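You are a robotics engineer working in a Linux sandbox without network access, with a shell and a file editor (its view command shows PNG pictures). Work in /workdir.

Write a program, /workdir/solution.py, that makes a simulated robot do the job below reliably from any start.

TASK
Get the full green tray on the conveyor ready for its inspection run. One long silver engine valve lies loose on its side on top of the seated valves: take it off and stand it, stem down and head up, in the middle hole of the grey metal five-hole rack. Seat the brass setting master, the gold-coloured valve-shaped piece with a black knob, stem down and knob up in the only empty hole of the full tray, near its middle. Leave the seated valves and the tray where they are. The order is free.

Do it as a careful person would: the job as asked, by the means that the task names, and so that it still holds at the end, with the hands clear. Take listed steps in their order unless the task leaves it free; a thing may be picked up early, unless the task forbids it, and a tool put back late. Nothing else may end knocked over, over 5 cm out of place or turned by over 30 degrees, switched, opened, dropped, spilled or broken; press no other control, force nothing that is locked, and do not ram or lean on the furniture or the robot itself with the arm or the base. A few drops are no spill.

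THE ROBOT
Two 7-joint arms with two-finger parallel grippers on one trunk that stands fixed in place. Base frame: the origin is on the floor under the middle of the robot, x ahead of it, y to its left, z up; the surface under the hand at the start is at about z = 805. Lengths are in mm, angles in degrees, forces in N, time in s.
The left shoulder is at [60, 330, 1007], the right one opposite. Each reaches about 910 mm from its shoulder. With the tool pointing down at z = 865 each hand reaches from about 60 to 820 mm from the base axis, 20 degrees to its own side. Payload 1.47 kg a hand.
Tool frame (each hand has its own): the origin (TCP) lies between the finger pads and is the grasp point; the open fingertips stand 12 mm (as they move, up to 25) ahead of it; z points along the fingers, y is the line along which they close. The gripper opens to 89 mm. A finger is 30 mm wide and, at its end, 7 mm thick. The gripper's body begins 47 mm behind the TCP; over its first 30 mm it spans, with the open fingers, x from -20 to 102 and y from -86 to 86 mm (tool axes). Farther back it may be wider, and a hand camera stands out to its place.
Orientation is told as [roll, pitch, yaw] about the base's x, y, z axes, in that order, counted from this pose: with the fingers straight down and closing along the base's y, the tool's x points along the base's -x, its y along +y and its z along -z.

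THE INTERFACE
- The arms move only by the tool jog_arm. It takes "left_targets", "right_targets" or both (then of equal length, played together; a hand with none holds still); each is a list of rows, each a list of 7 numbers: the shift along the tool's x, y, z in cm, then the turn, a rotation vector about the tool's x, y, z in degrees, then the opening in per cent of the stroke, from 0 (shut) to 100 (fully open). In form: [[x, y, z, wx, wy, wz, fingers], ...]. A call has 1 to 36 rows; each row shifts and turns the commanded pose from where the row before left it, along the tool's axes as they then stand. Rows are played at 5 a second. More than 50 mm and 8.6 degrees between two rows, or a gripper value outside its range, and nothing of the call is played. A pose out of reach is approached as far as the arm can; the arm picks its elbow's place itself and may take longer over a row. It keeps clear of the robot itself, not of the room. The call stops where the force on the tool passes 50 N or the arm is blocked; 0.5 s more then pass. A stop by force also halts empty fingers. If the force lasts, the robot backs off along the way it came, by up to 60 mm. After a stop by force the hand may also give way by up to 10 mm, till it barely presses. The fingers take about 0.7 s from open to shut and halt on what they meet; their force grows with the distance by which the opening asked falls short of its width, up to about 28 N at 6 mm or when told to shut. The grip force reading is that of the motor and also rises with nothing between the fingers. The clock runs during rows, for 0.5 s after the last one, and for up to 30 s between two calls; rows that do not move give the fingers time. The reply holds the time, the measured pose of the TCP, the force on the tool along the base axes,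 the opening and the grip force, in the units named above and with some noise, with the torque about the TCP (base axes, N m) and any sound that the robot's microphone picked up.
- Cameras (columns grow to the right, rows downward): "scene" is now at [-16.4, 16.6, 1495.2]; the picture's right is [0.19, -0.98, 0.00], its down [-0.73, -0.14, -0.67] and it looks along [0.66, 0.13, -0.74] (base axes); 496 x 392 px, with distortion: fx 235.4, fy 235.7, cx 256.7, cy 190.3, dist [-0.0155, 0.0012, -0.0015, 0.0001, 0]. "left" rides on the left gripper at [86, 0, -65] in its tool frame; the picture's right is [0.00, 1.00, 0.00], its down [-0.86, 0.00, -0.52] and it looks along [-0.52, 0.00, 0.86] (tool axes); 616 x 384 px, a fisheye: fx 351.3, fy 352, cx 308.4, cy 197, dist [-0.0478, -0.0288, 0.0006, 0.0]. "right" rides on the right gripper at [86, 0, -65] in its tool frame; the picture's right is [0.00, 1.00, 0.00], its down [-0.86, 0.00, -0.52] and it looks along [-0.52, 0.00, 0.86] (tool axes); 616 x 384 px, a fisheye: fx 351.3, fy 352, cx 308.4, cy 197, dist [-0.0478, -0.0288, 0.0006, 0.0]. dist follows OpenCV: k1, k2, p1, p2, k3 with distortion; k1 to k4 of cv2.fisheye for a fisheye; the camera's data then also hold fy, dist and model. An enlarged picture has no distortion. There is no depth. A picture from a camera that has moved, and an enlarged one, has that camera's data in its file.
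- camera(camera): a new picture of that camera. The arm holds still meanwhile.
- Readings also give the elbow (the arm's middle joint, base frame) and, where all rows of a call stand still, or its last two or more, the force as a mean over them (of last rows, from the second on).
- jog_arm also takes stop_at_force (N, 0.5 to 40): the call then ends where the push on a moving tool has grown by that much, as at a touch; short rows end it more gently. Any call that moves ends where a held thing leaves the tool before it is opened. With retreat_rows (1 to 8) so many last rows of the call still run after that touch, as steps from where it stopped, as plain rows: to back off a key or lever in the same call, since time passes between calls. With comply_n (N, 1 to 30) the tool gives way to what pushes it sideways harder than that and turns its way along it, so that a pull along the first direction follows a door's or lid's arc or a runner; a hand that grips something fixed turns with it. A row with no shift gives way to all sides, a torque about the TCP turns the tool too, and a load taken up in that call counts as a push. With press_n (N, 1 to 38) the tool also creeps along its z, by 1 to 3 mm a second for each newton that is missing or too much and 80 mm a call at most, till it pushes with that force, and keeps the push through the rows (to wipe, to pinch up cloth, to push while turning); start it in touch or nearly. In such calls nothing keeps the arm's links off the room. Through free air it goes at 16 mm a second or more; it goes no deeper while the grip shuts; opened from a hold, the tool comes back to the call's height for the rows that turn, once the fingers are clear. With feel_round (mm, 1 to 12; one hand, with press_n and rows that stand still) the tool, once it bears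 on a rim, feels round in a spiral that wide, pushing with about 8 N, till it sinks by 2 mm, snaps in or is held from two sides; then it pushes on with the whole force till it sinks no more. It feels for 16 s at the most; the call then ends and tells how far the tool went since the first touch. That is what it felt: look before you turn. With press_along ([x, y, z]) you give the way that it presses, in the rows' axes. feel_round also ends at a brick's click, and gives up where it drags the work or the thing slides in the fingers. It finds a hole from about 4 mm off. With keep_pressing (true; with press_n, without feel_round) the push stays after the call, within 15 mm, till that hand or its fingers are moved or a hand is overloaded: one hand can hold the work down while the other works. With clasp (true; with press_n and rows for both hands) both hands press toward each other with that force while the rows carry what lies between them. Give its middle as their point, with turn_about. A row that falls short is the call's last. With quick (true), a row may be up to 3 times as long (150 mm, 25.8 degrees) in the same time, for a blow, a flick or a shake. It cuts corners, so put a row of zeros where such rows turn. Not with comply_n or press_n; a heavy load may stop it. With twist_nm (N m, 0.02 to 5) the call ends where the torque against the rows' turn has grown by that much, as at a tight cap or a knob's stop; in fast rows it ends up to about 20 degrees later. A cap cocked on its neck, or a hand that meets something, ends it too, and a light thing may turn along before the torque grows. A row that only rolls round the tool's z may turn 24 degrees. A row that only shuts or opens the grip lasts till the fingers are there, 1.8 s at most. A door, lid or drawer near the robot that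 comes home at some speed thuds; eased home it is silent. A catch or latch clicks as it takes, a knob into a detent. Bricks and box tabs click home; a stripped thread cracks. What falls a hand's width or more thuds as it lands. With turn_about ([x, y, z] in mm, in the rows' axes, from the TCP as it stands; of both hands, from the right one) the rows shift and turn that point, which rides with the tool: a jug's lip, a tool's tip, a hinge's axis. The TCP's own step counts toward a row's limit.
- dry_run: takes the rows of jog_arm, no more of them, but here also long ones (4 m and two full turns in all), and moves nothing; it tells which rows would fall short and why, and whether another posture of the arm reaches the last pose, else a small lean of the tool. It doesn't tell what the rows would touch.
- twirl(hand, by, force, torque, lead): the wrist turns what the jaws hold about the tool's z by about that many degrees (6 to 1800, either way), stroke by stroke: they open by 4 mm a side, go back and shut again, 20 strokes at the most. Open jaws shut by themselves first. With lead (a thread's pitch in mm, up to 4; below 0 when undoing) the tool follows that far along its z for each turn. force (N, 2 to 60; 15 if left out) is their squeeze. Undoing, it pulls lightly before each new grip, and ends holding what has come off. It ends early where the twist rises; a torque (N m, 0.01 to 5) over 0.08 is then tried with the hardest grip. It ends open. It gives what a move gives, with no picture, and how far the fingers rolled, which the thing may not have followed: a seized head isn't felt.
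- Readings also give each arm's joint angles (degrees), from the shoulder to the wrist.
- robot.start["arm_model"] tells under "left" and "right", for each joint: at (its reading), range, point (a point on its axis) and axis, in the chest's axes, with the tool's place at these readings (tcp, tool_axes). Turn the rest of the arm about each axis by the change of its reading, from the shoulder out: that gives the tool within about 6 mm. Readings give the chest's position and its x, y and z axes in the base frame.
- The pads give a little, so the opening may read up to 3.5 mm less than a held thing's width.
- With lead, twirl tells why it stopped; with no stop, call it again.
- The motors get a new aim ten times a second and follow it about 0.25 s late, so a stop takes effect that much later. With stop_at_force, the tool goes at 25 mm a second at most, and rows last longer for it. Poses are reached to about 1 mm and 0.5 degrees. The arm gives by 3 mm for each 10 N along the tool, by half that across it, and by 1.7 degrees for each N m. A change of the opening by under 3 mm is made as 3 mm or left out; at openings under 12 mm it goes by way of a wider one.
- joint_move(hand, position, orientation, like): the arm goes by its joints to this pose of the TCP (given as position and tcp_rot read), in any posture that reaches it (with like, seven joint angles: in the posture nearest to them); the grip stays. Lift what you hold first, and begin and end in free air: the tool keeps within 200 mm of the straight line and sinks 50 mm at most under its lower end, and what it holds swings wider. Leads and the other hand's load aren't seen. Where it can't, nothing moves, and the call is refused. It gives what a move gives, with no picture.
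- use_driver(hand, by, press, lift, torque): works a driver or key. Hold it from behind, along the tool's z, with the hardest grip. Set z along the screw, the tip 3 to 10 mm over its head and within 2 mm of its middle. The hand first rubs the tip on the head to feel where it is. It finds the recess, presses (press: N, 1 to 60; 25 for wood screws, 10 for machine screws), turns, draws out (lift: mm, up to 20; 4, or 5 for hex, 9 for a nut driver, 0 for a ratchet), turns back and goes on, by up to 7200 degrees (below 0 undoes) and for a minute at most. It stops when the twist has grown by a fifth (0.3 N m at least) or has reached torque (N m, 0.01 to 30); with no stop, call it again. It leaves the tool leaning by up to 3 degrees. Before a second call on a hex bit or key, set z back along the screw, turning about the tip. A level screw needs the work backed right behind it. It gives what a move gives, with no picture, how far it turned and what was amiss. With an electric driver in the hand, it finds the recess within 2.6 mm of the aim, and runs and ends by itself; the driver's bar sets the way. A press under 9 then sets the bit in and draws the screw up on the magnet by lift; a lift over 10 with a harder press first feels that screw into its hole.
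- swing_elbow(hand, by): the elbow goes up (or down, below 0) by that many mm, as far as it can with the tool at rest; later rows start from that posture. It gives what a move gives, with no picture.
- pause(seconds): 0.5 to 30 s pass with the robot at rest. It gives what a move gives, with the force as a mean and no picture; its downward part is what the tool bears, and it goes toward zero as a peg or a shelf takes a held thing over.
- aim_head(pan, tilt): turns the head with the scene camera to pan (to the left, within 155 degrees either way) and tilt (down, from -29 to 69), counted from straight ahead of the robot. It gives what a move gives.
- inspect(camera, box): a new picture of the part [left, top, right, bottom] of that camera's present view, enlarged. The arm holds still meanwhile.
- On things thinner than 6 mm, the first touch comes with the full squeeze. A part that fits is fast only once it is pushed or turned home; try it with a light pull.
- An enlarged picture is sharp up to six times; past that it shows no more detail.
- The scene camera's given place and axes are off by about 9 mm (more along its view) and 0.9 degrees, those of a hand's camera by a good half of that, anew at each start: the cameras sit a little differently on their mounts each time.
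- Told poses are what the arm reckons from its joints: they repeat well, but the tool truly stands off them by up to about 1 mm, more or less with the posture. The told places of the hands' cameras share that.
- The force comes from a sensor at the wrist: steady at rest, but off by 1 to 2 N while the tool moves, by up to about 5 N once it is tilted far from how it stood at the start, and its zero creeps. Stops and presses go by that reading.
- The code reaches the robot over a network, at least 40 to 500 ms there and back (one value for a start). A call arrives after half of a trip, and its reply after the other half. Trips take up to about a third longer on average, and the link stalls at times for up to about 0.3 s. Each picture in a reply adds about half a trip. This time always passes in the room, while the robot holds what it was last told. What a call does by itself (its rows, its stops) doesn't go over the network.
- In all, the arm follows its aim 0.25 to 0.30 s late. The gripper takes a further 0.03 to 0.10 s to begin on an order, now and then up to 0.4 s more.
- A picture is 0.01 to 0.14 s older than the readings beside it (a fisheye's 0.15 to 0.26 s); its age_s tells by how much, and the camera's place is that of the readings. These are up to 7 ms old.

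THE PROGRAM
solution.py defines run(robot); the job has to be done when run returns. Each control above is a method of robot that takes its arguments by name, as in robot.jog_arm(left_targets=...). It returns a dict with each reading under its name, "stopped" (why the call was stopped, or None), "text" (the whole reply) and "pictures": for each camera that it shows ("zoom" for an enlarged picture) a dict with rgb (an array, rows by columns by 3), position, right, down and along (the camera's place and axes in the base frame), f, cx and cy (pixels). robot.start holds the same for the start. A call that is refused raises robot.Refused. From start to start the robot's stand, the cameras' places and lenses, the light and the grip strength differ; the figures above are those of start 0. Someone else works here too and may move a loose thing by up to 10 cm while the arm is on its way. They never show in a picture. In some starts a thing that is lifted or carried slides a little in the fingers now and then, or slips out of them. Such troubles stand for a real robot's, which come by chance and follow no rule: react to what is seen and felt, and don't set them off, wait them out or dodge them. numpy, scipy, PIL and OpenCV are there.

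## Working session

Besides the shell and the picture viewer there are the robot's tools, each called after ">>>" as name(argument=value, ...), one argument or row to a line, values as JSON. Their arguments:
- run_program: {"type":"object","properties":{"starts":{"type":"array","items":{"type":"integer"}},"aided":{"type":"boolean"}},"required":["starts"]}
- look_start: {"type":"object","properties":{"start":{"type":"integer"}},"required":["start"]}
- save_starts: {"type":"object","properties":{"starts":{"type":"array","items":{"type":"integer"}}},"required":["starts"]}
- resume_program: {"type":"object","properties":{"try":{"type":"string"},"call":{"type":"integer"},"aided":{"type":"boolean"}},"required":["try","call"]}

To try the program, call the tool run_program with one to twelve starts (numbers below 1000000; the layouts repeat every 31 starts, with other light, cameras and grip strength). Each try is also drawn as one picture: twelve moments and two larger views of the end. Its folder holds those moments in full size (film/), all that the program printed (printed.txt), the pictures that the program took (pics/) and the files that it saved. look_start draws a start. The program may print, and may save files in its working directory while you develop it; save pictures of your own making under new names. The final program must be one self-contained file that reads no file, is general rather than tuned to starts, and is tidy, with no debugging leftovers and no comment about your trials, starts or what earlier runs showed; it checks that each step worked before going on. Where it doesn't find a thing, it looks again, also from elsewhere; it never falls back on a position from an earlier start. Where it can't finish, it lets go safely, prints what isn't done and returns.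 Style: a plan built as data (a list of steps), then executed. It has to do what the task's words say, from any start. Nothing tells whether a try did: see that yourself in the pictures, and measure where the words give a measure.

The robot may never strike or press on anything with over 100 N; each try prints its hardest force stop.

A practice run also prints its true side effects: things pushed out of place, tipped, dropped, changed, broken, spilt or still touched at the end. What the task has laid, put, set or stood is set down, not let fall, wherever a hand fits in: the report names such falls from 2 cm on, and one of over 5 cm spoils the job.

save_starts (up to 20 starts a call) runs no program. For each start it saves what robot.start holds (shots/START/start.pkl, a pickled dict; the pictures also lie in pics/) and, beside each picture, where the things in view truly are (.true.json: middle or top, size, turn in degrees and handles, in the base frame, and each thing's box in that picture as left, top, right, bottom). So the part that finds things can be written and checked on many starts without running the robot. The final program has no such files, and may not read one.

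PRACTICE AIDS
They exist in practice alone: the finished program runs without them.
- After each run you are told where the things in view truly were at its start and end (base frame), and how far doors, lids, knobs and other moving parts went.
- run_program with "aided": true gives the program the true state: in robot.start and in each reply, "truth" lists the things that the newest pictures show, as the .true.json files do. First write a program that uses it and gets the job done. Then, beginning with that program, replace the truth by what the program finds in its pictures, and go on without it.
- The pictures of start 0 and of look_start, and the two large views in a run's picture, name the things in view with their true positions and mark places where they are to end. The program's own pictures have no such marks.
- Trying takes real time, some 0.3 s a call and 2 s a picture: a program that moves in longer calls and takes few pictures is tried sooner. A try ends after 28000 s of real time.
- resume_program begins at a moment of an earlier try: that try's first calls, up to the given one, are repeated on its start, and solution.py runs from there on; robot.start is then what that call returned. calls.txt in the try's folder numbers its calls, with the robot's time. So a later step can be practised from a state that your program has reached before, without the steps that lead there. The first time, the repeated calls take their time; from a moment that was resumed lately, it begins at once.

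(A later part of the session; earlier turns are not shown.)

```bash
cd /workdir/dev; cat p_geom.py; cat p_outline.py
```

```text
"""Stands the loose engine valve in the rack's middle hole and seats the brass master in the tray.

The left hand does the handling. The right hand's camera watches each stem over its hole.
Lengths are in mm and angles in degrees, in the base frame unless said otherwise.
"""
import copy
from collections import namedtuple
from itertools import product

import cv2
import numpy as np
from scipy import fft, ndimage, optimize
from scipy.spatial import cKDTree
from scipy.spatial.transform import Rotation

# The robot
WORKER, WATCHER = "left", "right"
SHOULDER = {"left": np.array([60.0, 330.0, 1007.0]), "right": np.array([60.0, -330.0, 1007.0])}
UP = np.array([0.0, 0.0, 1.0])
TOOL_DOWN = np.diag([-1.0, 1.0, -1.0])
WRIST_BEHIND, WRIST_ASIDE = 247.0, 76.0
EASY_REACH, FULL_REACH, NEAREST_REACH = 618.0, 641.0, 240.0     # from the shoulder to the wrist
STROKE = 88.8
LENS_AT = np.array([86.0, 0.0, -65.0])
LENS_AXES = np.array([[0, 1, 0], [-0.8557, 0, -0.5175], [-0.5175, 0, 0.8557]]).T
FINGER_REACH = 25.0      # from the TCP to the tips of nearly shut fingers
FINGER_HALF_WIDTH = 15.0
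FINGER_EDGES = [[(11, 44.4, 11.2), (-11, 44.4, 11.2)], [(-14.6, 44.4, 6), (-14.6, 44.4, -20)],
                [(14.2, 47, 10.6), (14.2, 50.6, 10.6)]]     # of an open finger, as its camera sees it
HAND_CORNERS = np.array([(x, side * y, z) for side in (1, -1) for x, y, z in [
    (-15, 30, -20), (15, 30, -20), (-20, 70, -47), (26, 70, -47), (102, 16, -52), (72, 16, -68),
    (-45, 45, -150), (45, 45, -150), (-55, 55, -280), (55, 55, -280)]], float)

# The things
BENCH_Z = 805.0
TRAY_Z = BENCH_Z + 124    # the seated heads' rims
TRAY_DEPTH = 99.0        # how far the master's tip goes down below them
HEAD_SPACING = 33.1
HEAD_RADIUS, STEM_RADIUS, KNOB_RADIUS = 13.6, 2.5, 5.9
RACK_HEIGHT, RACK_DEPTH, POST_SPACING = 43.0, 35.0, 45.0

# Contrasts below which an edge counts as faint
PART_EDGE, RACK_EDGE = 0.03, 0.012


class Trouble(Exception):
    """A step did not work."""


# ---------------------------------------------------------------- geometry

def unit(v):
    v = np.asarray(v, float)
    return v / np.linalg.norm(v, axis=-1, keepdims=True)


def turn(vector):
    """Rotation matrix of a rotation vector in degrees."""
    return Rotation.from_rotvec(np.radians(vector)).as_matrix()


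def turn_of(matrix):
    return np.degrees(Rotation.from_matrix(matrix).as_rotvec())


def turn_between(a, b):
    """The shortest rotation vector that takes direction a to direction b."""
    axis = np.cross(a, b)
    size = np.linalg.norm(axis)
    return axis / max(size, 1e-9) * np.degrees(np.arctan2(size, np.dot(a, b)))


def level(heading):
    angle = np.radians(heading)
    return np.stack([np.cos(angle), np.sin(angle), 0 * angle], -1)


def slanted(bearing, slant):
    """The direction that leans from straight up by slant, toward a bearing."""
    return np.cos(np.radians(slant)) * UP + np.sin(np.radians(slant)) * level(bearing)


def angle_between(a, b):
    return float(np.linalg.norm(turn_between(a, b)))


def heading_of(v):
    return float(np.degrees(np.arctan2(v[1], v[0])))


def at_height(point, z):
    return np.array([point[0], point[1], z], float)


class Pose:
    """A frame: its origin p and its axes R (as columns)."""

    def __init__(self, p, R):
        self.p, self.R = np.array(p, float), np.array(R, float)

    @staticmethod
    def leaning(p, yaw, lean=0.0, toward=0.0):
        """Tool down and turned by yaw, then its fingers swung by lean toward a heading."""
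        return Pose(p, turn(lean * level(toward - 90)) @ turn(yaw * UP) @ TOOL_DOWN)

    def swing_and_yaw(self):
        swing = turn_between(-UP, self.R[:, 2])
        return swing, heading_of(-turn(-swing) @ self.R[:, 0])

    def shifted(self, by):
        return Pose(self.p + by, self.R)

    def to_base(self, points):
        return np.asarray(points) @ self.R.T + self.p

    def to_own(self, points):
        return (np.asarray(points) - self.p) @ self.R

    def gap(self, other):
        return np.linalg.norm(self.p - other.p), np.linalg.norm(turn_of(self.R.T @ other.R))


class View:
    """A picture with its camera. mount = the camera's true shift and turn from its told place."""

    def __init__(self, picture, mount=np.zeros(6)):
        self.rgb = picture["rgb"]
        self.focal = np.array([picture["f"], picture.get("fy", picture["f"])])
        self.centre = np.array([picture["cx"], picture["cy"]])
        self.fisheye = self.ignores_fingers = picture.get("model") == "fisheye"
        self.dist = np.array(picture.get("dist", np.zeros(5)), float)
        axes = np.column_stack([picture["right"], picture["down"], picture["along"]])
        self.told = Pose(picture["position"], Rotation.from_matrix(axes).as_matrix())
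        self.size = np.array(self.rgb.shape[1::-1])
        self.remount(mount)

    def remount(self, mount):
        self.eye = Pose(self.told.to_base(mount[:3]), self.told.R @ turn(mount[3:]))

    def bend(self, slope):
        """Distance from the picture's centre, in focal lengths, of a ray with this slope."""
        k = self.dist
        if self.fisheye:
            a = np.arctan(slope)
            return a * (1 + k[0] * a ** 2 + k[1] * a ** 4 + k[2] * a ** 6)
        return slope * (1 + k[0] * slope ** 2 + k[1] * slope ** 4)

    def project(self, points):
        q = self.eye.to_own(points)
        flat = q[..., :2] / np.maximum(q[..., 2:], 1e-3)
        slope = np.linalg.norm(flat, axis=-1, keepdims=True) + 1e-12
        return flat * self.bend(np.minimum(slope, 4.0)) / slope * self.focal + self.centre

    def rays(self, pixels):
        flat = (np.asarray(pixels, float) - self.centre) / self.focal
        radius = np.linalg.norm(flat, axis=-1, keepdims=True) + 1e-12
        slopes = np.tan(np.linspace(0, 1.3, 2000))
        flat = flat * np.interp(radius, self.bend(slopes), slopes) / radius
        return unit(np.concatenate([flat, np.ones_like(radius)], -1)) @ self.eye.R.T

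    def on_level(self, pixels, z):
        rays = self.rays(pixels)
        return self.eye.p + rays * (z - self.eye.p[2]) / rays[..., 2:]

    def shows(self, points):
        """Whether the points are in the picture, and clear of where a hand's open fingers show."""
        pixels = self.project(points)
        inside = np.all((pixels >= 3) & (pixels <= self.size - 4), axis=-1)
        across, down = np.moveaxis(np.abs((pixels - [self.centre[0], 0])), -1, 0)
        fingers = (across > 95) & (across < 175 + 0.7 * (down - 245)) & (down > 245)
        return inside & ~(fingers & self.ignores_fingers)

    def sample(self, points, image=None):
        """The picture's values at a 2-D array of points in the room."""
        pixels = self.project(points).astype(np.float32)
        image = self.rgb.astype(np.float32) if image is None else image
        return cv2.remap(image, pixels, None, cv2.INTER_LINEAR, borderMode=cv2.BORDER_REPLICATE)


def level_grid(centre, reach, step):
    """Points of a level square about centre; rows run along y, columns along x."""
    ticks = np.arange(-reach, reach + step / 2, step)
    x, y = np.meshgrid(ticks, ticks)
    return np.asarray(centre, float) + np.stack([x, y, 0 * x], -1)


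# ---------------------------------------------------------------- matching outlines to pictures

def greenness(rgb):
    """About 0.55 on the tray's plastic, in light or shade, and 0 on metal."""
    r, g, b = np.moveaxis(cv2.GaussianBlur(rgb.astype(np.float32), (0, 0), 0.7), -1, 0)
    return (g - 0.5 * (r + b)) / (g + 8)


def edge_field(rgb, blur, faint):
    """Per pixel, the doubled angle of the edge's normal as a vector; its length says how clear it is."""
    image = np.log(cv2.GaussianBlur(rgb.astype(np.float32), (0, 0), blur) + 12)
    grey = image.mean(2, keepdims=True)
    image = 0.6 * grey + 1.5 * (image - grey)
    gx, gy = (cv2.Sobel(image, cv2.CV_32F, *order) * blur / 8 for order in ((1, 0), (0, 1)))
    xx, yy, xy = (gx * gx).sum(2), (gy * gy).sum(2), (gx * gy).sum(2)
    return np.dstack([xx - yy, 2 * xy]) / (xx + yy + faint ** 2)[..., None]


def doubled_normal(dx, dy):
    return np.stack([dy * dy - dx * dx, -2 * dx * dy], -1) / (dx * dx + dy * dy + 1e-12)[..., None]


def agreement(view, field, points, tangents):
    """How well each point of each outline lies on an edge that runs its way (-1 to 1)."""
    pixels = view.project(points)
    step = view.project(points + 0.1 * tangents) - pixels
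    found = cv2.remap(field, pixels.astype(np.float32), None, cv2.INTER_LINEAR)
    return (found * doubled_normal(step[..., 0], step[..., 1])).sum(-1)


def fit_outline(views, outline, near, spans, faint, exposed=lambda points, eye: True):
    """The numbers x within +-spans for which outline(x, eye) best lies on the views' edges.

    Only exposed points count. Returns x and the mean agreement in the view that agrees least."""
    spans = np.array(spans, float)
    best = np.zeros(len(spans))
    shown = []
    for view in views:
        points = outline(best[None], view.eye.p)[0][0]
        shown.append(view.shows(points) & exposed(points, view.eye.p))
        if view.shows(points).mean() < 0.4 or shown[-1].sum() < 10:
            return best, 0.0
    for size, reach, crowd in ((1.0, spans, 50), (0.3, np.minimum(spans, 3.5), 30)):
        fields = []
        for view in views:
            per_mm = view.focal[0] / np.linalg.norm(near - view.eye.p)
            field = edge_field(view.rgb, max(0.9, 0.4 * size * per_mm), faint)
            fields.append(cv2.GaussianBlur(field, (0, 0), 0.6 * size * per_mm))

        def scores(x):
            return [agreement(view, field, *outline(x, view.eye.p))[:, mask].mean(1)
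                    for view, field, mask in zip(views, fields, shown)]

        best = optimize.differential_evolution(
            lambda x: -np.mean(scores(x.T), 0), np.column_stack([best - reach, best + reach]), x0=best,
            popsize=crowd, maxiter=28, tol=0, mutation=(0.3, 0.9), recombination=0.9, polish=False,
            vectorized=True, updating="deferred", seed=1).x
    return best, float(np.min(scores(best[None])))


def spot(view, grid, pattern_at, headings, faint, allowed, count, repeats=()):
    """The places on a level grid where pattern_at(heading) fits best: [(place, heading, score)].

    A pattern holds edge points, their tangents and weights (below 0 where no edge should be),
    and points of its body, which cannot be green. What comes again at the shifts in repeats is background."""
    def field_at(shift):
        field = edge_field(view.sample(grid + shift), 0.8, faint) * view.shows(grid + shift)[..., None]
        return cv2.GaussianBlur(field.astype(np.float32), (0, 0), 0.6)

    step = grid[0, 1, 0] - grid[0, 0, 0]
    shape = (fft.next_fast_len(len(grid) + int(110 / step)),) * 2
    field = field_at(0)
    if len(repeats):
        field = (field - np.median([field_at(shift) for shift in repeats], 0)) * view.shows(grid)[..., None]
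    edges = fft.fft2(field[..., 0] + 1j * field[..., 1], shape)
    green = fft.fft2(np.clip((view.sample(grid, greenness(view.rgb)) - 0.3) * 6, 0, 1), shape)

    def kernel(points, values):
        cells = np.round(points[:, :2] / step).astype(int)
        image = np.zeros(shape, np.complex64)
        np.add.at(image, (cells[:, 1], cells[:, 0]), values)
        return fft.fft2(image).conj()

    maps = []
    for heading in headings:
        points, tangents, weights, body = pattern_at(heading)
        match = edges * kernel(points, weights * (doubled_normal(*tangents.T[:2]) @ [1, 1j]))
        match -= green * kernel(body, 1.5 / len(body))
        maps.append(fft.ifft2(match).real[:len(grid), :len(grid)].copy())
    score = np.max(maps, 0) * allowed
    peaks = np.argwhere((score == ndimage.maximum_filter(score, 11)) & (score > 0))
    peaks = sorted(peaks, key=lambda cell: -score[tuple(cell)])[:count]
    return [(grid[i, j], headings[np.argmax([m[i, j] for m in maps])], score[i, j]) for i, j in peaks]


class Part:
    """A valve-shaped part. Its profile gives radii along the axis, from the head's face to the tip."""

    def __init__(self, name, profile, knob, brass):
        self.name, self.knob, self.brass = name, knob, brass
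        along, radius = np.array(profile, float).T
        self.length = along[-1]
        self.thickness = 2 * (KNOB_RADIUS if knob else STEM_RADIUS)     # where it is gripped
        s = np.r_[np.arange(3.0, 12.0, 1.5), np.arange(12.0, self.length, 3.0)]
        r = np.interp(s, along, radius)
        slope = np.interp(s + 0.5, along, radius) - np.interp(s - 0.5, along, radius)
        self.sides = np.column_stack([s, r, slope])
        self.rings = [(0.0, HEAD_RADIUS, -1, 16), (2.0, HEAD_RADIUS, 1, 12), (self.length, radius[-1], 1, 6)]
        if knob:
            self.sides = np.vstack([self.sides, [(s, KNOB_RADIUS, 0) for s in np.arange(2 - knob, -2, 3.0)]])
            self.rings.append((-knob, KNOB_RADIUS, -1, 8))

    def outline(self, face, axis, eye):
        """Points and tangents of the silhouettes seen from eye, for n faces and axes (n x 3)."""
        ahead = ((eye - face) * axis).sum(1, keepdims=True)
        toward = eye - face - ahead * axis
        distance = np.linalg.norm(toward, axis=1, keepdims=True)
        toward = toward / distance
        frame = np.stack([axis, toward, np.cross(axis, toward)], 1)
        points, tangents = [], []
        s, r, slope = self.sides.T
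        cos = np.clip((r + slope * (ahead - s)) / distance, -1, 1)
        for sin in (np.sqrt(1 - cos ** 2), -np.sqrt(1 - cos ** 2)):
            points.append(np.stack([s + 0 * cos, r * cos, r * sin], -1))
            tangents.append(np.stack([1 + 0 * cos, slope * cos, slope * sin], -1))
        for s, r, facing, count in self.rings:
            half = np.arcsin(np.linspace(-0.97, 0.97, count))
            cos = np.where((ahead - s) * facing > 0, -1, 1) * np.cos(half)
            sin = np.sin(half) + 0 * cos
            points.append(np.stack([s + 0 * cos, r * cos, r * sin], -1))
            tangents.append(np.stack([0 * cos, -sin, cos], -1))
        return face[:, None] + np.hstack(points) @ frame, np.hstack(tangents) @ frame

    def lying(self, middle, heading):
        """The part at rest on a level top, its middle over this point of the top."""
        slope = np.arctan((HEAD_RADIUS - STEM_RADIUS) / (self.length - 2))
        axis = np.cos(slope) * level(heading) - np.sin(slope) * UP
        return Lie(self, middle - level(heading) * self.length / 2 + (HEAD_RADIUS + 0.3) * UP, axis)

    def pattern(self, heading):
        """The lying part from above; its stem's edges must not run on past its ends, nor beside it."""
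        lie = self.lying(np.zeros(3), heading)
        points, tangents = (a[0] for a in self.outline(lie.face[None], lie.axis[None], 3000 * UP))
        side = level(heading + 90)
        beyond = lie.at(np.r_[-self.knob - np.arange(4, 25, 2), self.length + np.arange(4, 25, 2)])
        beside = lie.at(np.arange(20, self.length, 8))
        bare = np.vstack([row + offset * side for row, gap in ((beyond, STEM_RADIUS), (beside, 9))
                          for offset in (-gap, gap)])
        weights = np.r_[np.full(len(points), 1 / len(points)), np.full(len(bare), -0.6 / len(bare))]
        tangents = np.vstack([tangents, np.tile(lie.axis, (len(bare), 1))])
        return np.vstack([points, bare]), tangents, weights, lie.at(np.arange(2, self.length - 4, 1.5))


class Lie:
    """Where a part is: the middle of its head's face, and the direction to its tip."""

    def __init__(self, part, face, axis):
        self.part, self.face, self.axis = part, np.array(face, float), unit(axis)

    def at(self, s):
        return self.face + np.multiply.outer(s, self.axis)

    @property
    def tip(self):
        return self.at(self.part.length)

    @property
    def ends(self):
        return self.at([-self.part.knob, self.part.length])

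    @property
    def middle(self):
        return self.at(self.part.length / 2)

    def within(self, pose):
        return Lie(self.part, pose.to_own(self.face), self.axis @ pose.R)

    def carried_by(self, pose):
        return Lie(self.part, pose.to_base(self.face), pose.R @ self.axis)

    def is_brass(self, view):
        """Whether the stem is much yellower than a grey thing would be."""
        r, _, b = np.median(view.sample(self.at(np.arange(4.0, self.part.length - 4))[None])[0], axis=0)
        debug("colour", self.part.name, r, b, (r - b) / (r + b + 8))
        return (r - b) / (r + b + 8) > 0.29

    def behind_head(self, points, eye):
        centre = self.at(1.0)
        beyond, ahead = (points - centre) @ self.axis, (eye - centre) @ self.axis
        crossing = points + (eye - points) * (beyond / (beyond - ahead + 1e-9))[:, None]
        return (beyond * ahead < 0) & (np.linalg.norm(crossing - centre, axis=1) < HEAD_RADIUS - 2)

    def refined(self, views, side, spans, hidden=(-99, -99)):
        """The best fit near this one, and its agreement.

        spans: how far off it may be along its axis; its head to that side, and across; its tip likewise.
        hidden: the stretch of its length that does not show."""
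        side = unit(side - np.dot(side, self.axis) * self.axis)
        frame = np.array([self.axis, side, np.cross(self.axis, side)])

        def moved(x):
            face = self.face + x[:, :3] @ frame
            return face, unit(self.tip + np.column_stack([x[:, 0], x[:, 3:]]) @ frame - face)

        def exposed(points, eye):
            s = (points - self.face) @ self.axis
            return ((s < hidden[0]) | (s > hidden[1])) & ~self.behind_head(points, eye)

        x, score = fit_outline(views, lambda x, eye: self.part.outline(*moved(x), eye),
                               self.middle, spans, PART_EDGE, exposed)
        face, axis = moved(x[None])
        return Lie(self.part, face[0], axis[0]), score


class Seat:
    """A funnelled hole, known by like marks at offsets from its mouth, of which at least so many must show.

    A mark is made of level circles: (depth under the mouth, radius)."""

    def __init__(self, mouth, offsets, circles, depth, faint, needed):
        self.mouth, self.offsets, self.circles = np.array(mouth, float), offsets, circles
        self.depth, self.faint, self.needed = depth, faint, needed

    @property
    def centres(self):
        return self.mouth + self.offsets

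    def outline(self):
        """Points, counted from the mouth, and tangents; mark after mark."""
        spokes = level(np.arange(0, 360, 15.0))
        points = np.vstack([offset - sunk * UP + radius * spokes
                            for offset in self.offsets for sunk, radius in self.circles])
        return points, np.tile(np.cross(UP, spokes), (len(points) // len(spokes), 1))

    def marks_seen(self, view):
        points, tangents = self.outline()
        field = cv2.GaussianBlur(edge_field(view.rgb, 1.0, self.faint), (0, 0), 1.0)
        return agreement(view, field, (self.mouth + points)[None], tangents).reshape(len(self.offsets), -1).mean(1)

    def confirmed(self, views):
        """The seat as these views show it, within some mm of this one; None if it is not there."""
        points, tangents = self.outline()

        def outline(x, eye):
            swing = np.cross(UP, points) * x[:, 3, None, None] / 100
            return self.mouth + x[:, None, :3] + points + swing, tangents

        x, fit = fit_outline(views, outline, self.mouth, [8, 8, 6 if len(views) > 1 else 0.01, 5], self.faint)
        seat = copy.copy(self)
        seat.mouth, seat.offsets = self.mouth + x[:3], self.offsets @ turn(np.degrees(x[3] / 100) * UP).T
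        marks = np.max([seat.marks_seen(view) for view in views], 0)
        debug("seat", seat.mouth, fit, marks)
        return seat if fit > 0.35 and (marks > 0.3).sum() >= self.needed else None


def rack_seat(mouth, heading):
    posts = np.outer(np.arange(-2, 3), POST_SPACING * level(heading))
    return Seat(mouth, posts, [(0, 11.5), (0, 14.5), (8, 3.75)], RACK_DEPTH, RACK_EDGE, 5)


def rack_pattern(heading):
    points, tangents = rack_seat(np.zeros(3), heading).outline()
    rims = points[:, 2] == 0
    return points[rims], tangents[rims], np.full(rims.sum(), 1 / rims.sum()), points[rims]


VALVE = Part("long valve", [(2, 13.5), (3.5, 11), (7.5, 6), (12, 3.5), (18, 2.6), (110, 2.5)], 0.0, False)
MASTER = Part("brass master", [(2.2, 13.5), (7.5, 4.5), (12, 2.5), (100, 2.5)], 22.0, True)
```

```bash
cd /workdir/dev; cat p_tray.py; cat util.py v1.py dbg.sh sl.sh; ls ../runs/011_start1 | head -20
```

```text
# ---------------------------------------------------------------- the tray, and the cameras' true places

def metal_map(view, grid):
    """1 where the level grid shows something other than green plastic, 0 on the plastic."""
    green = view.sample(grid, greenness(view.rgb))
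    plastic = green[green > 0.3]
    full = np.median(plastic) if plastic.size > 100 else 0.55
    return np.clip(0.5 + (0.58 - green / full) * 2.5, 0, 1)


def find_tray(view):
    """The middle of the largest green top within the arms' reach, or None."""
    grid = level_grid([650, 0, TRAY_Z], 600, 2.0)
    green = (view.sample(grid, greenness(view.rgb)) > 0.25) & view.shows(grid)
    labels, count = ndimage.label(ndimage.binary_closing(green, iterations=8))
    areas = 4 * np.bincount(labels.ravel())[1:]
    if not count or areas.max() < 90000:
        return None
    return grid[labels == 1 + areas.argmax()].mean(0)


def find_heads(view, centre):
    """The middles of those seated heads that are seen whole and from well above."""
    grid = level_grid(centre, 300, 1.0)
    labels, _ = ndimage.label(metal_map(view, grid) > 0.5)
    middles = []
    for number, box in enumerate(ndimage.find_objects(labels), 1):
        points = grid[box][labels[box] == number]
        if not 400 < len(points) < 760:
            continue
        middle = points.mean(0)
        is_round = np.linalg.norm(points - middle, axis=1).max() < 1.17 * np.sqrt(len(points) / np.pi)
        if is_round and unit(view.eye.p - middle)[2] > 0.62 and view.shows(points).all():
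            middles.append(middle)
    return np.reshape(middles, (-1, 3))


def number_heads(sightings):
    """Numbers the heads of several views, so that the same head has one number in all of them."""
    known, numbers = sightings[0], [np.arange(len(sightings[0]))]
    for points in sightings[1:]:
        tree = cKDTree(known)
        distance, nearest = tree.query(points)
        if (distance < 17).sum() > 4:
            points = points + np.median((known[nearest] - points)[distance < 17], axis=0)
            distance, nearest = tree.query(points)
        new = distance > 12
        nearest[new] = len(known) + np.arange(new.sum())
        known = np.vstack([known, points[new]])
        numbers.append(nearest)
    return np.concatenate(numbers)


def finger_shift(views):
    """How far the camera has to be shifted for its open fingers to show where they are."""
    blend = copy.copy(views[0])
    blend.rgb, blend.ignores_fingers = np.mean([view.rgb for view in views], 0), False
    R = blend.told.R @ LENS_AXES.T
    tool = Pose(blend.told.p - R @ LENS_AT, R)
    edges = np.array([np.multiply(edge, [1, side, 1]) for edge in FINGER_EDGES for side in (1, -1)])
    points = tool.to_base(np.vstack([np.linspace(a, b, 14) for a, b in edges]))
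    tangents = np.repeat(unit(edges[:, 1] - edges[:, 0]), 14, 0) @ R.T
    shift, score = fit_outline([blend], lambda x, eye: (points - (x @ blend.told.R.T)[:, None], tangents),
                               tool.p, [4, 4, 6], 0.08)
    debug("finger", shift, score)
    return shift if score > 0.4 else np.zeros(3)


def calibrate(views, centre):
    """Finds a hand camera's mount from its views of the tray and of its own fingers.

    Returns the mount, the seated heads' places and how far the views still disagree (mm)."""
    seen = [(view, view.project(find_heads(view, centre))) for view in views]
    seen = sorted([pair for pair in seen if len(pair[1]) >= 8], key=lambda pair: -len(pair[1]))
    if len(seen) < 3:
        raise Trouble("too few views show the seated valves")

    def sightings(x):
        for view in views:
            view.remount(x[:6])
        return [view.on_level(pixels, x[6]) for view, pixels in seen]

    def scatter(x):
        points = np.vstack(sightings(x))
        heads = np.column_stack([np.bincount(numbers, axis) / np.bincount(numbers) for axis in points.T])
        return (points - heads[numbers])[:, :2], heads

    x = np.r_[np.zeros(6), centre[2]]
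    for slack in (3.0, 3.0, 0.05):
        numbers, guess = number_heads(sightings(x)), np.r_[x[:3], 0, 0, 0, centre[2]]
        leeway = np.array([slack, slack, slack, 0.15, 0.15, 0.15, 1.0])
        x = optimize.least_squares(lambda x: np.r_[scatter(x)[0].ravel(), (x - guess) / leeway],
                                   x, loss="soft_l1", f_scale=1.5).x
        sightings(x)
        x[:3] += finger_shift(views)
    misfit, heads = scatter(x)
    return x[:6], heads, float(np.median(np.linalg.norm(misfit, axis=1)))


class Tray:
    """The seated heads, which stand in a square pattern."""

    def __init__(self, heads):
        pairs = cKDTree(heads).query_pairs(1.1 * HEAD_SPACING, output_type="ndarray")
        links = heads[pairs[:, 0]] - heads[pairs[:, 1]]
        heading = np.degrees(np.angle(np.sum((links[:, 0] + 1j * links[:, 1]) ** 4))) / 4
        self.neighbours = np.array([HEAD_SPACING * (i * level(heading) + j * level(heading + 90))
                                    for i in (-1, 0, 1) for j in (-1, 0, 1) if i or j])
        self.heads = heads[np.bincount(pairs.ravel(), minlength=len(heads)) >= 2]
        self.low, self.high = self.heads.min(0), self.heads.max(0)
        self.centre = at_height((self.low + self.high) / 2, TRAY_Z)

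    def covers(self, points, margin):
        return np.all((points > self.low - margin)[..., :2] & (points < self.high + margin)[..., :2], axis=-1)

    def empty_hole(self, view):
        """The green place of the pattern that has heads all round it, or None."""
        heads = find_heads(view, self.centre)
        if len(heads) < 8:
            return None
        votes = (heads[:, None] + self.neighbours).reshape(-1, 3)
        for group in sorted(cKDTree(votes).query_ball_point(votes, 6.0), key=len, reverse=True):
            place = np.median(votes[group], axis=0)
            if len(group) >= 6 and metal_map(view, level_grid(place, 8, 1.0)).mean() < 0.45:
                return Seat(place, self.neighbours, [(0, 13.2)], TRAY_DEPTH, PART_EDGE, 4)
        return None
import glob,pickle,sys,os,numpy as np,cv2
from PIL import Image
def load(run):
    d=glob.glob(f'/workdir/runs/{run}*')[0]
    return [pickle.load(open(f,'rb')) for f in sorted(glob.glob(d+'/log*.pkl'))]
def show(ims,cols=3,w=None,out='/workdir/pics/s.png'):
    ims=[np.clip(i,0,255).astype(np.uint8) for i in ims]
    ims=[Image.fromarray(i).convert('RGB') for i in ims]
    if w: ims=[i.resize((w,int(i.height*w/i.width)),Image.LANCZOS) for i in ims]
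    cw=max(i.width for i in ims); rows=[ims[i:i+cols] for i in range(0,len(ims),cols)]
    W=Image.new('RGB',(cw*min(cols,len(ims)),sum(max(i.height for i in r) for r in rows))); y=0
    for r in rows:
        for k,i in enumerate(r): W.paste(i,(k*cw,y))
        y+=max(i.height for i in r)
    W.save(out)
np.set_printoptions(precision=2,suppress=True,linewidth=200)
def overlay(v,P,gain=1.4,col=(255,0,0),K=1):
    im=np.clip(v.rgb*float(gain),0,255).astype(np.uint8).copy()
    if K>1: im=cv2.resize(im,None,fx=K,fy=K,interpolation=cv2.INTER_CUBIC)
    for p in v.project(P.reshape(-1,3)):
        if np.abs(p).max()<3000: cv2.circle(im,tuple(((p+.5)*K-.5).round().astype(int).tolist()),2,col,-1)
    return im
def lie_pts(l,v): return l.part.outline(l.face[None],l.axis[None],v.eye.p)[0]
def lib(g):
    exec(''.join(open(f'/workdir/dev/p_{n}.py').read() for n in('geom','outline','tray','robot','job')),g)
    g['debug']=lambda *a: print(*[round(float(x), 2) if isinstance(x, (float, np.floating)) else x for x in a]); g['keep']=lambda *a:None
from util import *
L=load(sys.argv[1]); idx=[int(a) for a in sys.argv[4:]]
show([L[i-1]['pic']['rgb']*1.3 for i in idx],int(sys.argv[2]),int(sys.argv[3]))
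#!/bin/bash
# usage: dbg.sh run [from-pattern] [n]
f=$(ls -d /workdir/runs/$1* | head -1)/debug.txt
awk -v p="${2:-.}" 'f||$0~p{f=1;print}' $f | grep -v "every row is in reach" | sed -e 's/left hand would fall short://; s/right hand would fall short://; s/  */ /g; s/\[ /[/g; s/array//g; s/np.float64//g' | cut -c1-${W:-190} | head -${3:-150}
#!/bin/bash
for d in /workdir/runs/$1*; do echo "== $d"; grep -v "^dry" $d/debug.txt | awk '/^held/{print; f=1; next} f&&/^play/&&/ l \[/{print} /TROUBLE/{ if(f) print; f=0; g=1} /let_go/{f=0} g&&/^pic/{print; g=0}' | sed -e 's/  */ /g; s/\[ /[/g; s/ J \[[^]]*\] ez [0-9]*//; s/stopped in row/row/; s/(left hand): the//' | cut -c1-150; done
calls.txt
debug.txt
film
film.png
log001.pkl
log002.pkl
log003.pkl
log004.pkl
log005.pkl
log006.pkl
log007.pkl
log008.pkl
log009.pkl
log010.pkl
log011.pkl
log012.pkl
log013.pkl
log014.pkl
log015.pkl
log016.pkl
```

```bash
cd /workdir/dev; W=170 ./dbg.sh 011_start1 "TROUBLE" 110
```

```text
TROUBLE stand the loose valve in the rack's middle hole the long valve slipped out of the fingers
play 212.7 let_go l [312.4 -66.9 913.7] off [0.4 0.1 0.4] J [19 18 48 108 -22 74 -10] ez 1275 F [0.3, -0.2, 0.1] open 54.3 
play 214.5 let_go l [310.6 -85.1 991.6] off [-0.1 0.2 -0.3] J [22 18 48 96 -20 87 -11] ez 1276 F [0.3, 0.4, 0.4] open 54.3 
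play 218.2 <genexpr> r [357.6 -326.2 1084.4] off [0.1 -0.5 0.1] J [2 -45 -2 138 -1 76 1] ez 1251 F [-0.7, 0.1, 0.3] open 54.3 
pic 23 right right find_rack [('l', 314, -4, 813, 14, 84), ('b', 360, 170, 814, 0, 83), ('v', 315, -325, 826, 0, 0)]
rack spot [314.51 -324.9 848. ] 90.0 0.68
play 221.7 <genexpr> r [358.1 -325.7 1084.5] off [-0.5 0.1 0. ] J [3 -45 -1 138 -1 76 1] ez 1251 F [-0.5, 0.2, 0.2] open 54.3 
pic 24 zoom right find_rack [('l', 314, -4, 813, 14, 84), ('b', 360, 170, 814, 0, 83), ('v', 315, -325, 826, 0, 0)]
seat [313.89 -325.38 847.99] 0.9 [0.79 0.79 0.85 0.87 0.84]
play 228.2 park r [330. -380. 1130.] off [0.2 0.3 -0.2] J [15 -40 -15 122 -10 96 -48] ez 1265 F [-0.5, 0.5, 0.3] open 54.3 
play 229.9 overview l [310.4 -85.4 991.5] off [0. 0. 0.] J [22 18 48 95 -20 87 -11] ez 1276 F [0.2, 0.3, 0.1] open 88.3 
play 233.2 <genexpr> l [289.6 -11.6 1034.9] off [0.2 0.5 -0.2] J [24 -40 28 148 31 40 -23] ez 1263 F [-0.1, -0.2, 0.1] open 88.3 
pic 25 zoom left overview [('l', 314, -4, 813, 14, 84), ('b', 360, 170, 814, 0, 83), ('v', 315, -325, 826, 0, 0)]
spot long valve [312.93 -3.81 809. ] 93.0 0.55
 fit [(([315.72, -58. , 819.82]), ([310.06, 51.05, 806.61]), 0.64), (([310.03, 55.32, 820.29]), ([322.33, -53.29, 808.02]), 0.48)]
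colour long valve 32.93 34.47 -0.02
play 242.7 <genexpr> l [386.4 32.5 1003.6] off [0.2 -0.4 0.2] J [19 -12 10 128 33 62 -36] ez 1304 F [0.1, -0.1, 0.4] open 88.3 
pic 26 zoom left find [('l', 314, -4, 813, 14, 84), ('b', 360, 170, 814, 0, 83)]
play 247.7 <genexpr> l [172. 2.7 997.3] off [-0.5 0.2 1.1] J [26 -82 71 156 26 48 42] ez 1063 F [-0.1, 0.3, 0.5] open 88.3 
pic 27 zoom left find [('l', 314, -4, 813, 14, 84), ('b', 360, 170, 814, 0, 83), ('v', 315, -325, 826, 0, 0)]
best_fit [315.19 -58.11 819.21] [309.87 51.08 806.94] 0.51 free [315.16 -57.88 819.65] [310.48 50.82 803.42] 0.49
found long valve [315.19 -58.11 819.21] [309.87 51.08 806.94] 0.51
grips [(1.7, 0.0, (25, 1, 0))]
play 260.6 pick l [315.2 -59. 897.9] off [0.3 -0.3 -0.5] J [-69 -37 119 99 16 84 -43] ez 1227 F [0.4, 0.5, 0.9] open 88.3 
pic 28 zoom left pick [('l', 314, -4, 813, 14, 84), ('b', 360, 170, 814, 0, 83), ('v', 315, -325, 826, 0, 0)]
hover (25, 1, 0) [315.76 -57.64 818.76] [310.11 51.62 807.29] 0.41
play 264.4 close_on l [315.4 -59.4 897.6] off [0. 0. 0.] J [-69 -36 119 99 16 84 -43] ez 1228 F [0.3, 0.1, 0.7] open 35.6 
play 267.8 close_on l [314.5 -33.2 842.6] off [-0.6 -0.1 -0.3] J [-68 -37 120 109 18 74 -44] ez 1226 F [0.4, 0.1, 0.5] open 35.6 
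play 269.6 close_on l [314.3 -29.4 834.4] off [-0.7 -0. -0.7] J [-68 -37 121 110 18 72 -44] ez 1224 F [0.0, 0.4, 0.2] open 35.6 
play 271.4 close_on l [313.6 -29.4 833.7] off [-0.1 0. 0.5] J [-68 -37 120 111 18 72 -44] ez 1226 F [-0.2, 0.3, 1.6] open 5.7 
held [32.46 -0.88 2.08] [-0.86 0. 0.51]
play 272.6 close_on l [313.8 -35.7 862.8] off [0.4 -0.7 0.3] J [-67 -35 119 108 16 76 -43] ez 1231 F [0.5, 0.1, 0.2] open 5.7 
play 275.6 bring_over l [307.3 -308.3 956.1] off [3.8 123.6 -7.8] J [-50 -19 111 118 28 35 -32] ez 1278 F [0.2, -0.3, 0.4] open 0.0 stopped in row 12 (left hand): the hel
TROUBLE stand the loose valve in the rack's middle hole the long valve slipped out of the fingers
play 277.2 let_go l [311.1 -184.7 948.3] off [0. 0.1 -0.1] J [-50 -19 111 118 28 35 -32] ez 1278 F [0.0, -0.2, 0.2] open 55.1 
play 279.1 let_go l [298. -162. 1023.1] off [0.4 0. 0.2] J [-19 -13 79 117 17 44 -24] ez 1295 F [0.1, -0.3, 0.2] open 55.1 
play 282.7 <genexpr> r [357.4 -326.2 1084.4] off [-0.3 -0.1 0.1] J [2 -45 -1 138 0 76 0] ez 1250 F [-0.7, 0.1, 0.2] open 55.1 
pic 29 right right find_rack [('l', 322, -130, 813, 17, 84), ('b', 360, 170, 814, 0, 83), ('v', 315, -325, 826, 0, 0)]
rack spot [314.39 -324.88 848. ] 90.0 0.68
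play 286.7 <genexpr> r [358. -325.7 1084.5] off [0. 0.3 0. ] J [2 -45 -1 138 -1 76 1] ez 1251 F [-0.6, 0.3, 0.4] open 55.1 
pic 30 zoom right find_rack [('l', 322, -130, 813, 17, 84), ('b', 360, 170, 814, 0, 83), ('v', 315, -325, 826, 0, 0)]
seat [313.96 -325.49 847.99] 0.88 [0.76 0.78 0.84 0.86 0.84]
play 293.3 park r [330. -380. 1130.] off [-0.1 0.4 0.1] J [14 -39 -15 122 -9 96 -48] ez 1266 F [-0.8, 0.5, 0.2] open 55.1 
play 295.2 overview l [298. -162.3 1023.3] off [0. 0. 0.] J [-19 -13 79 117 17 44 -24] ez 1295 F [-0.2, -0.1, 0.2] open 88.8 
play 297.4 <genexpr> l [296.1 -145. 1086.5] off [0.3 0.1 0.4] J [-3 -25 58 120 34 46 -24] ez 1285 F [0.1, -0.6, 0.2] open 88.8 
pic 31 zoom left overview [('l', 322, -130, 813, 17, 84), ('b', 360, 170, 814, 0, 83), ('v', 315, -325, 826, 0, 0)]
spot long valve [435.85 -261.74 809. ] 270.0 0.66
 fit [(([433.37, -206.3 , 817.95]), ([436.15, -315.85, 808.5 ]), 0.6), (([433.04, -315.88, 818.34]), ([436.37, -206.39, 808.26]), 0.72)]
spot long valve [452.85 -261.74 809. ] 270.0 0.57
 fit [(([449.06, -206.36, 817.95]), ([452.19, -315.92, 808.68]), 0.54), (([448.98, -320.54, 818.29]), ([452.42, -211.15, 807.26]), 0.51)]
spot long valve [435.85 -248.74 809. ] 270.0 0.56
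 fit [(([432.3 , -197.08, 819.49]), ([437.37, -306.18, 806.35]), 0.58), (([431.73, -305.37, 820.06]), ([437.2 , -196.28, 807.03]), 0.58)]
colour long valve 37.45 67.61 -0.27
play 318.3 <genexpr> l [255.1 -218.8 1106.7] off [-0.1 0.2 -0. ] J [-15 -45 77 118 27 30 -9] ez 1222 F [-0.2, -0.3, 0.3] open 88.8 
pic 32 zoom left find [('l', 322, -130, 813, 17, 84), ('b', 360, 170, 814, 0, 83), ('v', 315, -325, 826, 0, 0)]
play 322.8 <genexpr> l [535.8 -162.8 1106. ] off [0.6 -0.9 -1.1] J [-112 -37 127 65 64 82 -33] ez 1223 F [-0.3, -0.2, 0.1] open 88.8 
pic 33 zoom left find [('l', 322, -130, 813, 17, 84), ('b', 360, 170, 814, 0, 83)]
best_fit [431.56 -196.79 818.53] [438.11 -305.82 805.46] -0.01 free [433.34 -197.82 815.68] [440.36 -306.38 799.39] 0.11
found long valve [431.56 -196.79 818.53] [438.11 -305.82 805.46] -0.01
TROUBLE stand the loose valve in the rack's middle hole the long valve is no longer where it was seen
play 337.6 <genexpr> r [357.5 -326.2 1084.4] off [-0.4 0. -0. ] J [2 -45 -1 138 0 76 0] ez 1251 F [-0.3, -0.3, 0.0] open 88.8 
pic 34 right right find_rack [('l', 322, -130, 813, 17, 84), ('b', 360, 170, 814, 0, 83), ('v', 315, -325, 826, 0, 0)]
rack spot [314.46 -324.99 848. ] 90.0 0.67
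play 341.5 <genexpr> r [358. -325.8 1084.5] off [0.3 -0.4 -0.1] J [2 -45 -1 138 0 76 0] ez 1251 F [-0.3, 0.0, -0.1] open 88.8 
pic 35 zoom right find_rack [('l', 322, -130, 813, 17, 84), ('b', 360, 170, 814, 0, 83), ('v', 315, -325, 826, 0, 0)]
seat [313.96 -325.18 847.98] 0.89 [0.79 0.79 0.84 0.87 0.83]
play 352.5 park r [330. -380. 1130.] off [0. 0.3 0.4] J [14 -39 -15 122 -9 96 -48] ez 1266 F [-0.4, 0.3, -0.1] open 88.8 
play 355.0 <genexpr> l [413.2 -218. 1086.5] off [-1. -1.1 -0.3] J [-64 -28 108 94 39 49 -23] ez 1260 F [-0.3, 0.2, 0.9] open 88.8 
pic 36 zoom left overview [('l', 322, -130, 813, 17, 84), ('b', 360, 170, 814, 0, 83), ('v', 315, -325, 826, 0, 0)]
spot long valve [454.83 -419.63 809. ] 270.0 0.56
 fit [(([460.1 , -357.62, 818.63]), ([461.58, -467.21, 809.35]), 0.43), (([459.89, -478.62, 819.01]), ([461.43, -369.28, 807.1 ]), 0.37)]
spot long valve [439.83 -243.63 809. ] 90.0 0.55
 fit [(([439.89, -296.58, 819.16]), ([438.08, -187.27, 806.98]), 0.46), (([439.36, -202.81, 818.41]), ([439.09, -312.05, 805.57]), 0.44)]
colour long valve 25.54 45.12 -0.25
play 378.1 <genexpr> l [538.1 -167. 1104.8] off [0.2 0. 0.5] J [-113 -39 126 61 62 83 -30] ez 1216 F [-0.2, 0.4, 0.6] open 88.8 
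pic 37 zoom left find [('l', 322, -130, 813, 17, 84), ('b', 360, 170, 814, 0, 83)]
play 382.9 <genexpr> l [257.7 -214.2 1107. ] off [-0. -0.4 -0.7] J [-14 -43 77 119 21 30 -5] ez 1230 F [-0.1, 0.0, 0.3] open 88.8 
pic 38 zoom left find [('l', 322, -130, 813, 17, 84), ('b', 360, 170, 814, 0, 83), ('v', 315, -325, 826, 0, 0)]
best_fit [436.07 -305.26 819.84] [444.1 -196.3 807. ] 0.02 free [441.94 -304.57 815.61] [443.99 -195.56 801.06] 0.09
found long valve [436.07 -305.26 819.84] [444.1 -196.3 807. ] 0.02
TROUBLE stand the loose valve in the rack's middle hole the long valve is no longer where it was seen
play 394.7 <genexpr> r [357.5 -326. 1084.5] off [-0.3 -0.2 -0.6] J [1 -45 -1 138 0 76 0] ez 1251 F [-0.8, 0.0, 0.1] open 88.8 
pic 39 right right find_rack [('l', 322, -130, 813, 17, 84), ('b', 360, 170, 814, 0, 83), ('v', 315, -325, 826, 0, 0)]
rack spot [314.46 -324.68 848. ] 90.0 0.65
play 399.0 <genexpr> r [358. -325.6 1084.5] off [0.3 0.5 -0.4] J [2 -45 -1 138 0 76 0] ez 1252 F [-0.7, -0.1, 0.1] open 88.8 
pic 40 zoom right find_rack [('l', 322, -130, 813, 17, 84), ('b', 360, 170, 814, 0, 83), ('v', 315, -325, 826, 0, 0)]
seat [313.96 -325.26 847.98] 0.85 [0.77 0.79 0.83 0.79 0.74]
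play 406.7 park r [330. -380. 1130.] off [0.1 -0.1 0.4] J [14 -40 -14 123 -9 96 -48] ez 1265 F [-0.6, 0.1, -0.1] open 88.8 
play 409.3 <genexpr> l [416.9 -208.6 1086.5] off [0.4 0.9 0.7] J [-65 -23 111 96 32 47 -20] ez 1269 F [0.1, 0.2, 0.2] open 88.8 
pic 41 zoom left overview [('l', 322, -130, 813, 17, 84), ('b', 360, 170, 814, 0, 83), ('v', 315, -325, 826, 0, 0)]
spot long valve [439.98 -244.92 809. ] 90.0 0.55
 fit [(([439.58, -298.2 , 818.77]), ([438.55, -188.88, 806.65]), 0.47), (([438.48, -202.96, 817.21]), ([439.26, -312.43, 806.38]), 0.46)]
colour long valve 35.76 59.5 -0.23
play 425.5 <genexpr> l [538. -169.2 1104.7] off [-0.6 -0.7 -0.4] J [-115 -38 130 60 61 83 -30] ez 1215 F [-0.4, -0.3, 0.4] open 88.8 
pic 42 zoom left find [('l', 322, -130, 813, 17, 84), ('b', 360, 170, 814, 0, 83)]
play 430.0 <genexpr> l [257.2 -214.2 1107. ] off [-0.1 -1.4 -1.5] J [-12 -36 77 119 8 28 4] ez 1250 F [-0.6, -0.2, 0.4] open 88.8 
pic 43 zoom left find [('l', 322, -130, 813, 17, 84), ('b', 360, 170, 814, 0, 83), ('v', 315, -325, 826, 0, 0)]
best_fit [440.75 -298.68 817.82] [443.43 -189.38 805.78] 0.04 free [440.68 -298.92 815.38] [446.51 -189.58 804.77] 0.06
found long valve [440.75 -298.68 817.82] [443.43 -189.38 805.78] 0.04
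TROUBLE stand the loose valve in the rack's middle hole the long valve is no longer where it was seen
play 440.3 <genexpr> r [357.5 -326.1 1084.4] off [0.1 -0. -0.4] J [2 -45 -1 138 0 76 0] ez 1251 F [-0.3, -0.2, 0.0] open 88.8 
pic 44 right right find_rack [('l', 322, -130, 813, 17, 84), ('b', 360, 170, 814, 0, 83), ('v', 315, -325, 826, 0, 0)]
rack spot [314.46 -324.76 848. ] 90.0 0.64
play 444.1 <genexpr> r [358. -325.6 1084.5] off [-0.4 0.5 0.8] J [2 -45 -1 138 0 76 0] ez 1251 F [-0.5, -0.2, 0.2] open 88.8 
pic 45 zoom right find_rack [('l', 322, -130, 813, 17, 84), ('b', 360, 170, 814, 0, 83), ('v', 315, -325, 826, 0, 0)]
seat [313.74 -325.44 848. ] 0.85 [0.78 0.79 0.83 0.78 0.72]
play 450.3 park r [330. -380. 1130.] off [0. -0.6 -1. ] J [14 -40 -15 123 -10 96 -48] ez 1265 F [-0.5, 0.2, 0.2] open 88.8 
play 452.8 <genexpr> l [417. -210.2 1086.5] off [0.5 0.1 1.4] J [-69 -20 116 96 28 45 -17] ez 1274 F [-0.1, -0.1, 0.2] open 88.8 
pic 46 zoom left overview [('l', 322, -130, 813, 17, 84), ('b', 360, 170, 814, 0, 83), ('v', 315, -325, 826, 0, 0)]
spot long valve [440.06 -243.54 809. ] 90.0 0.55
```

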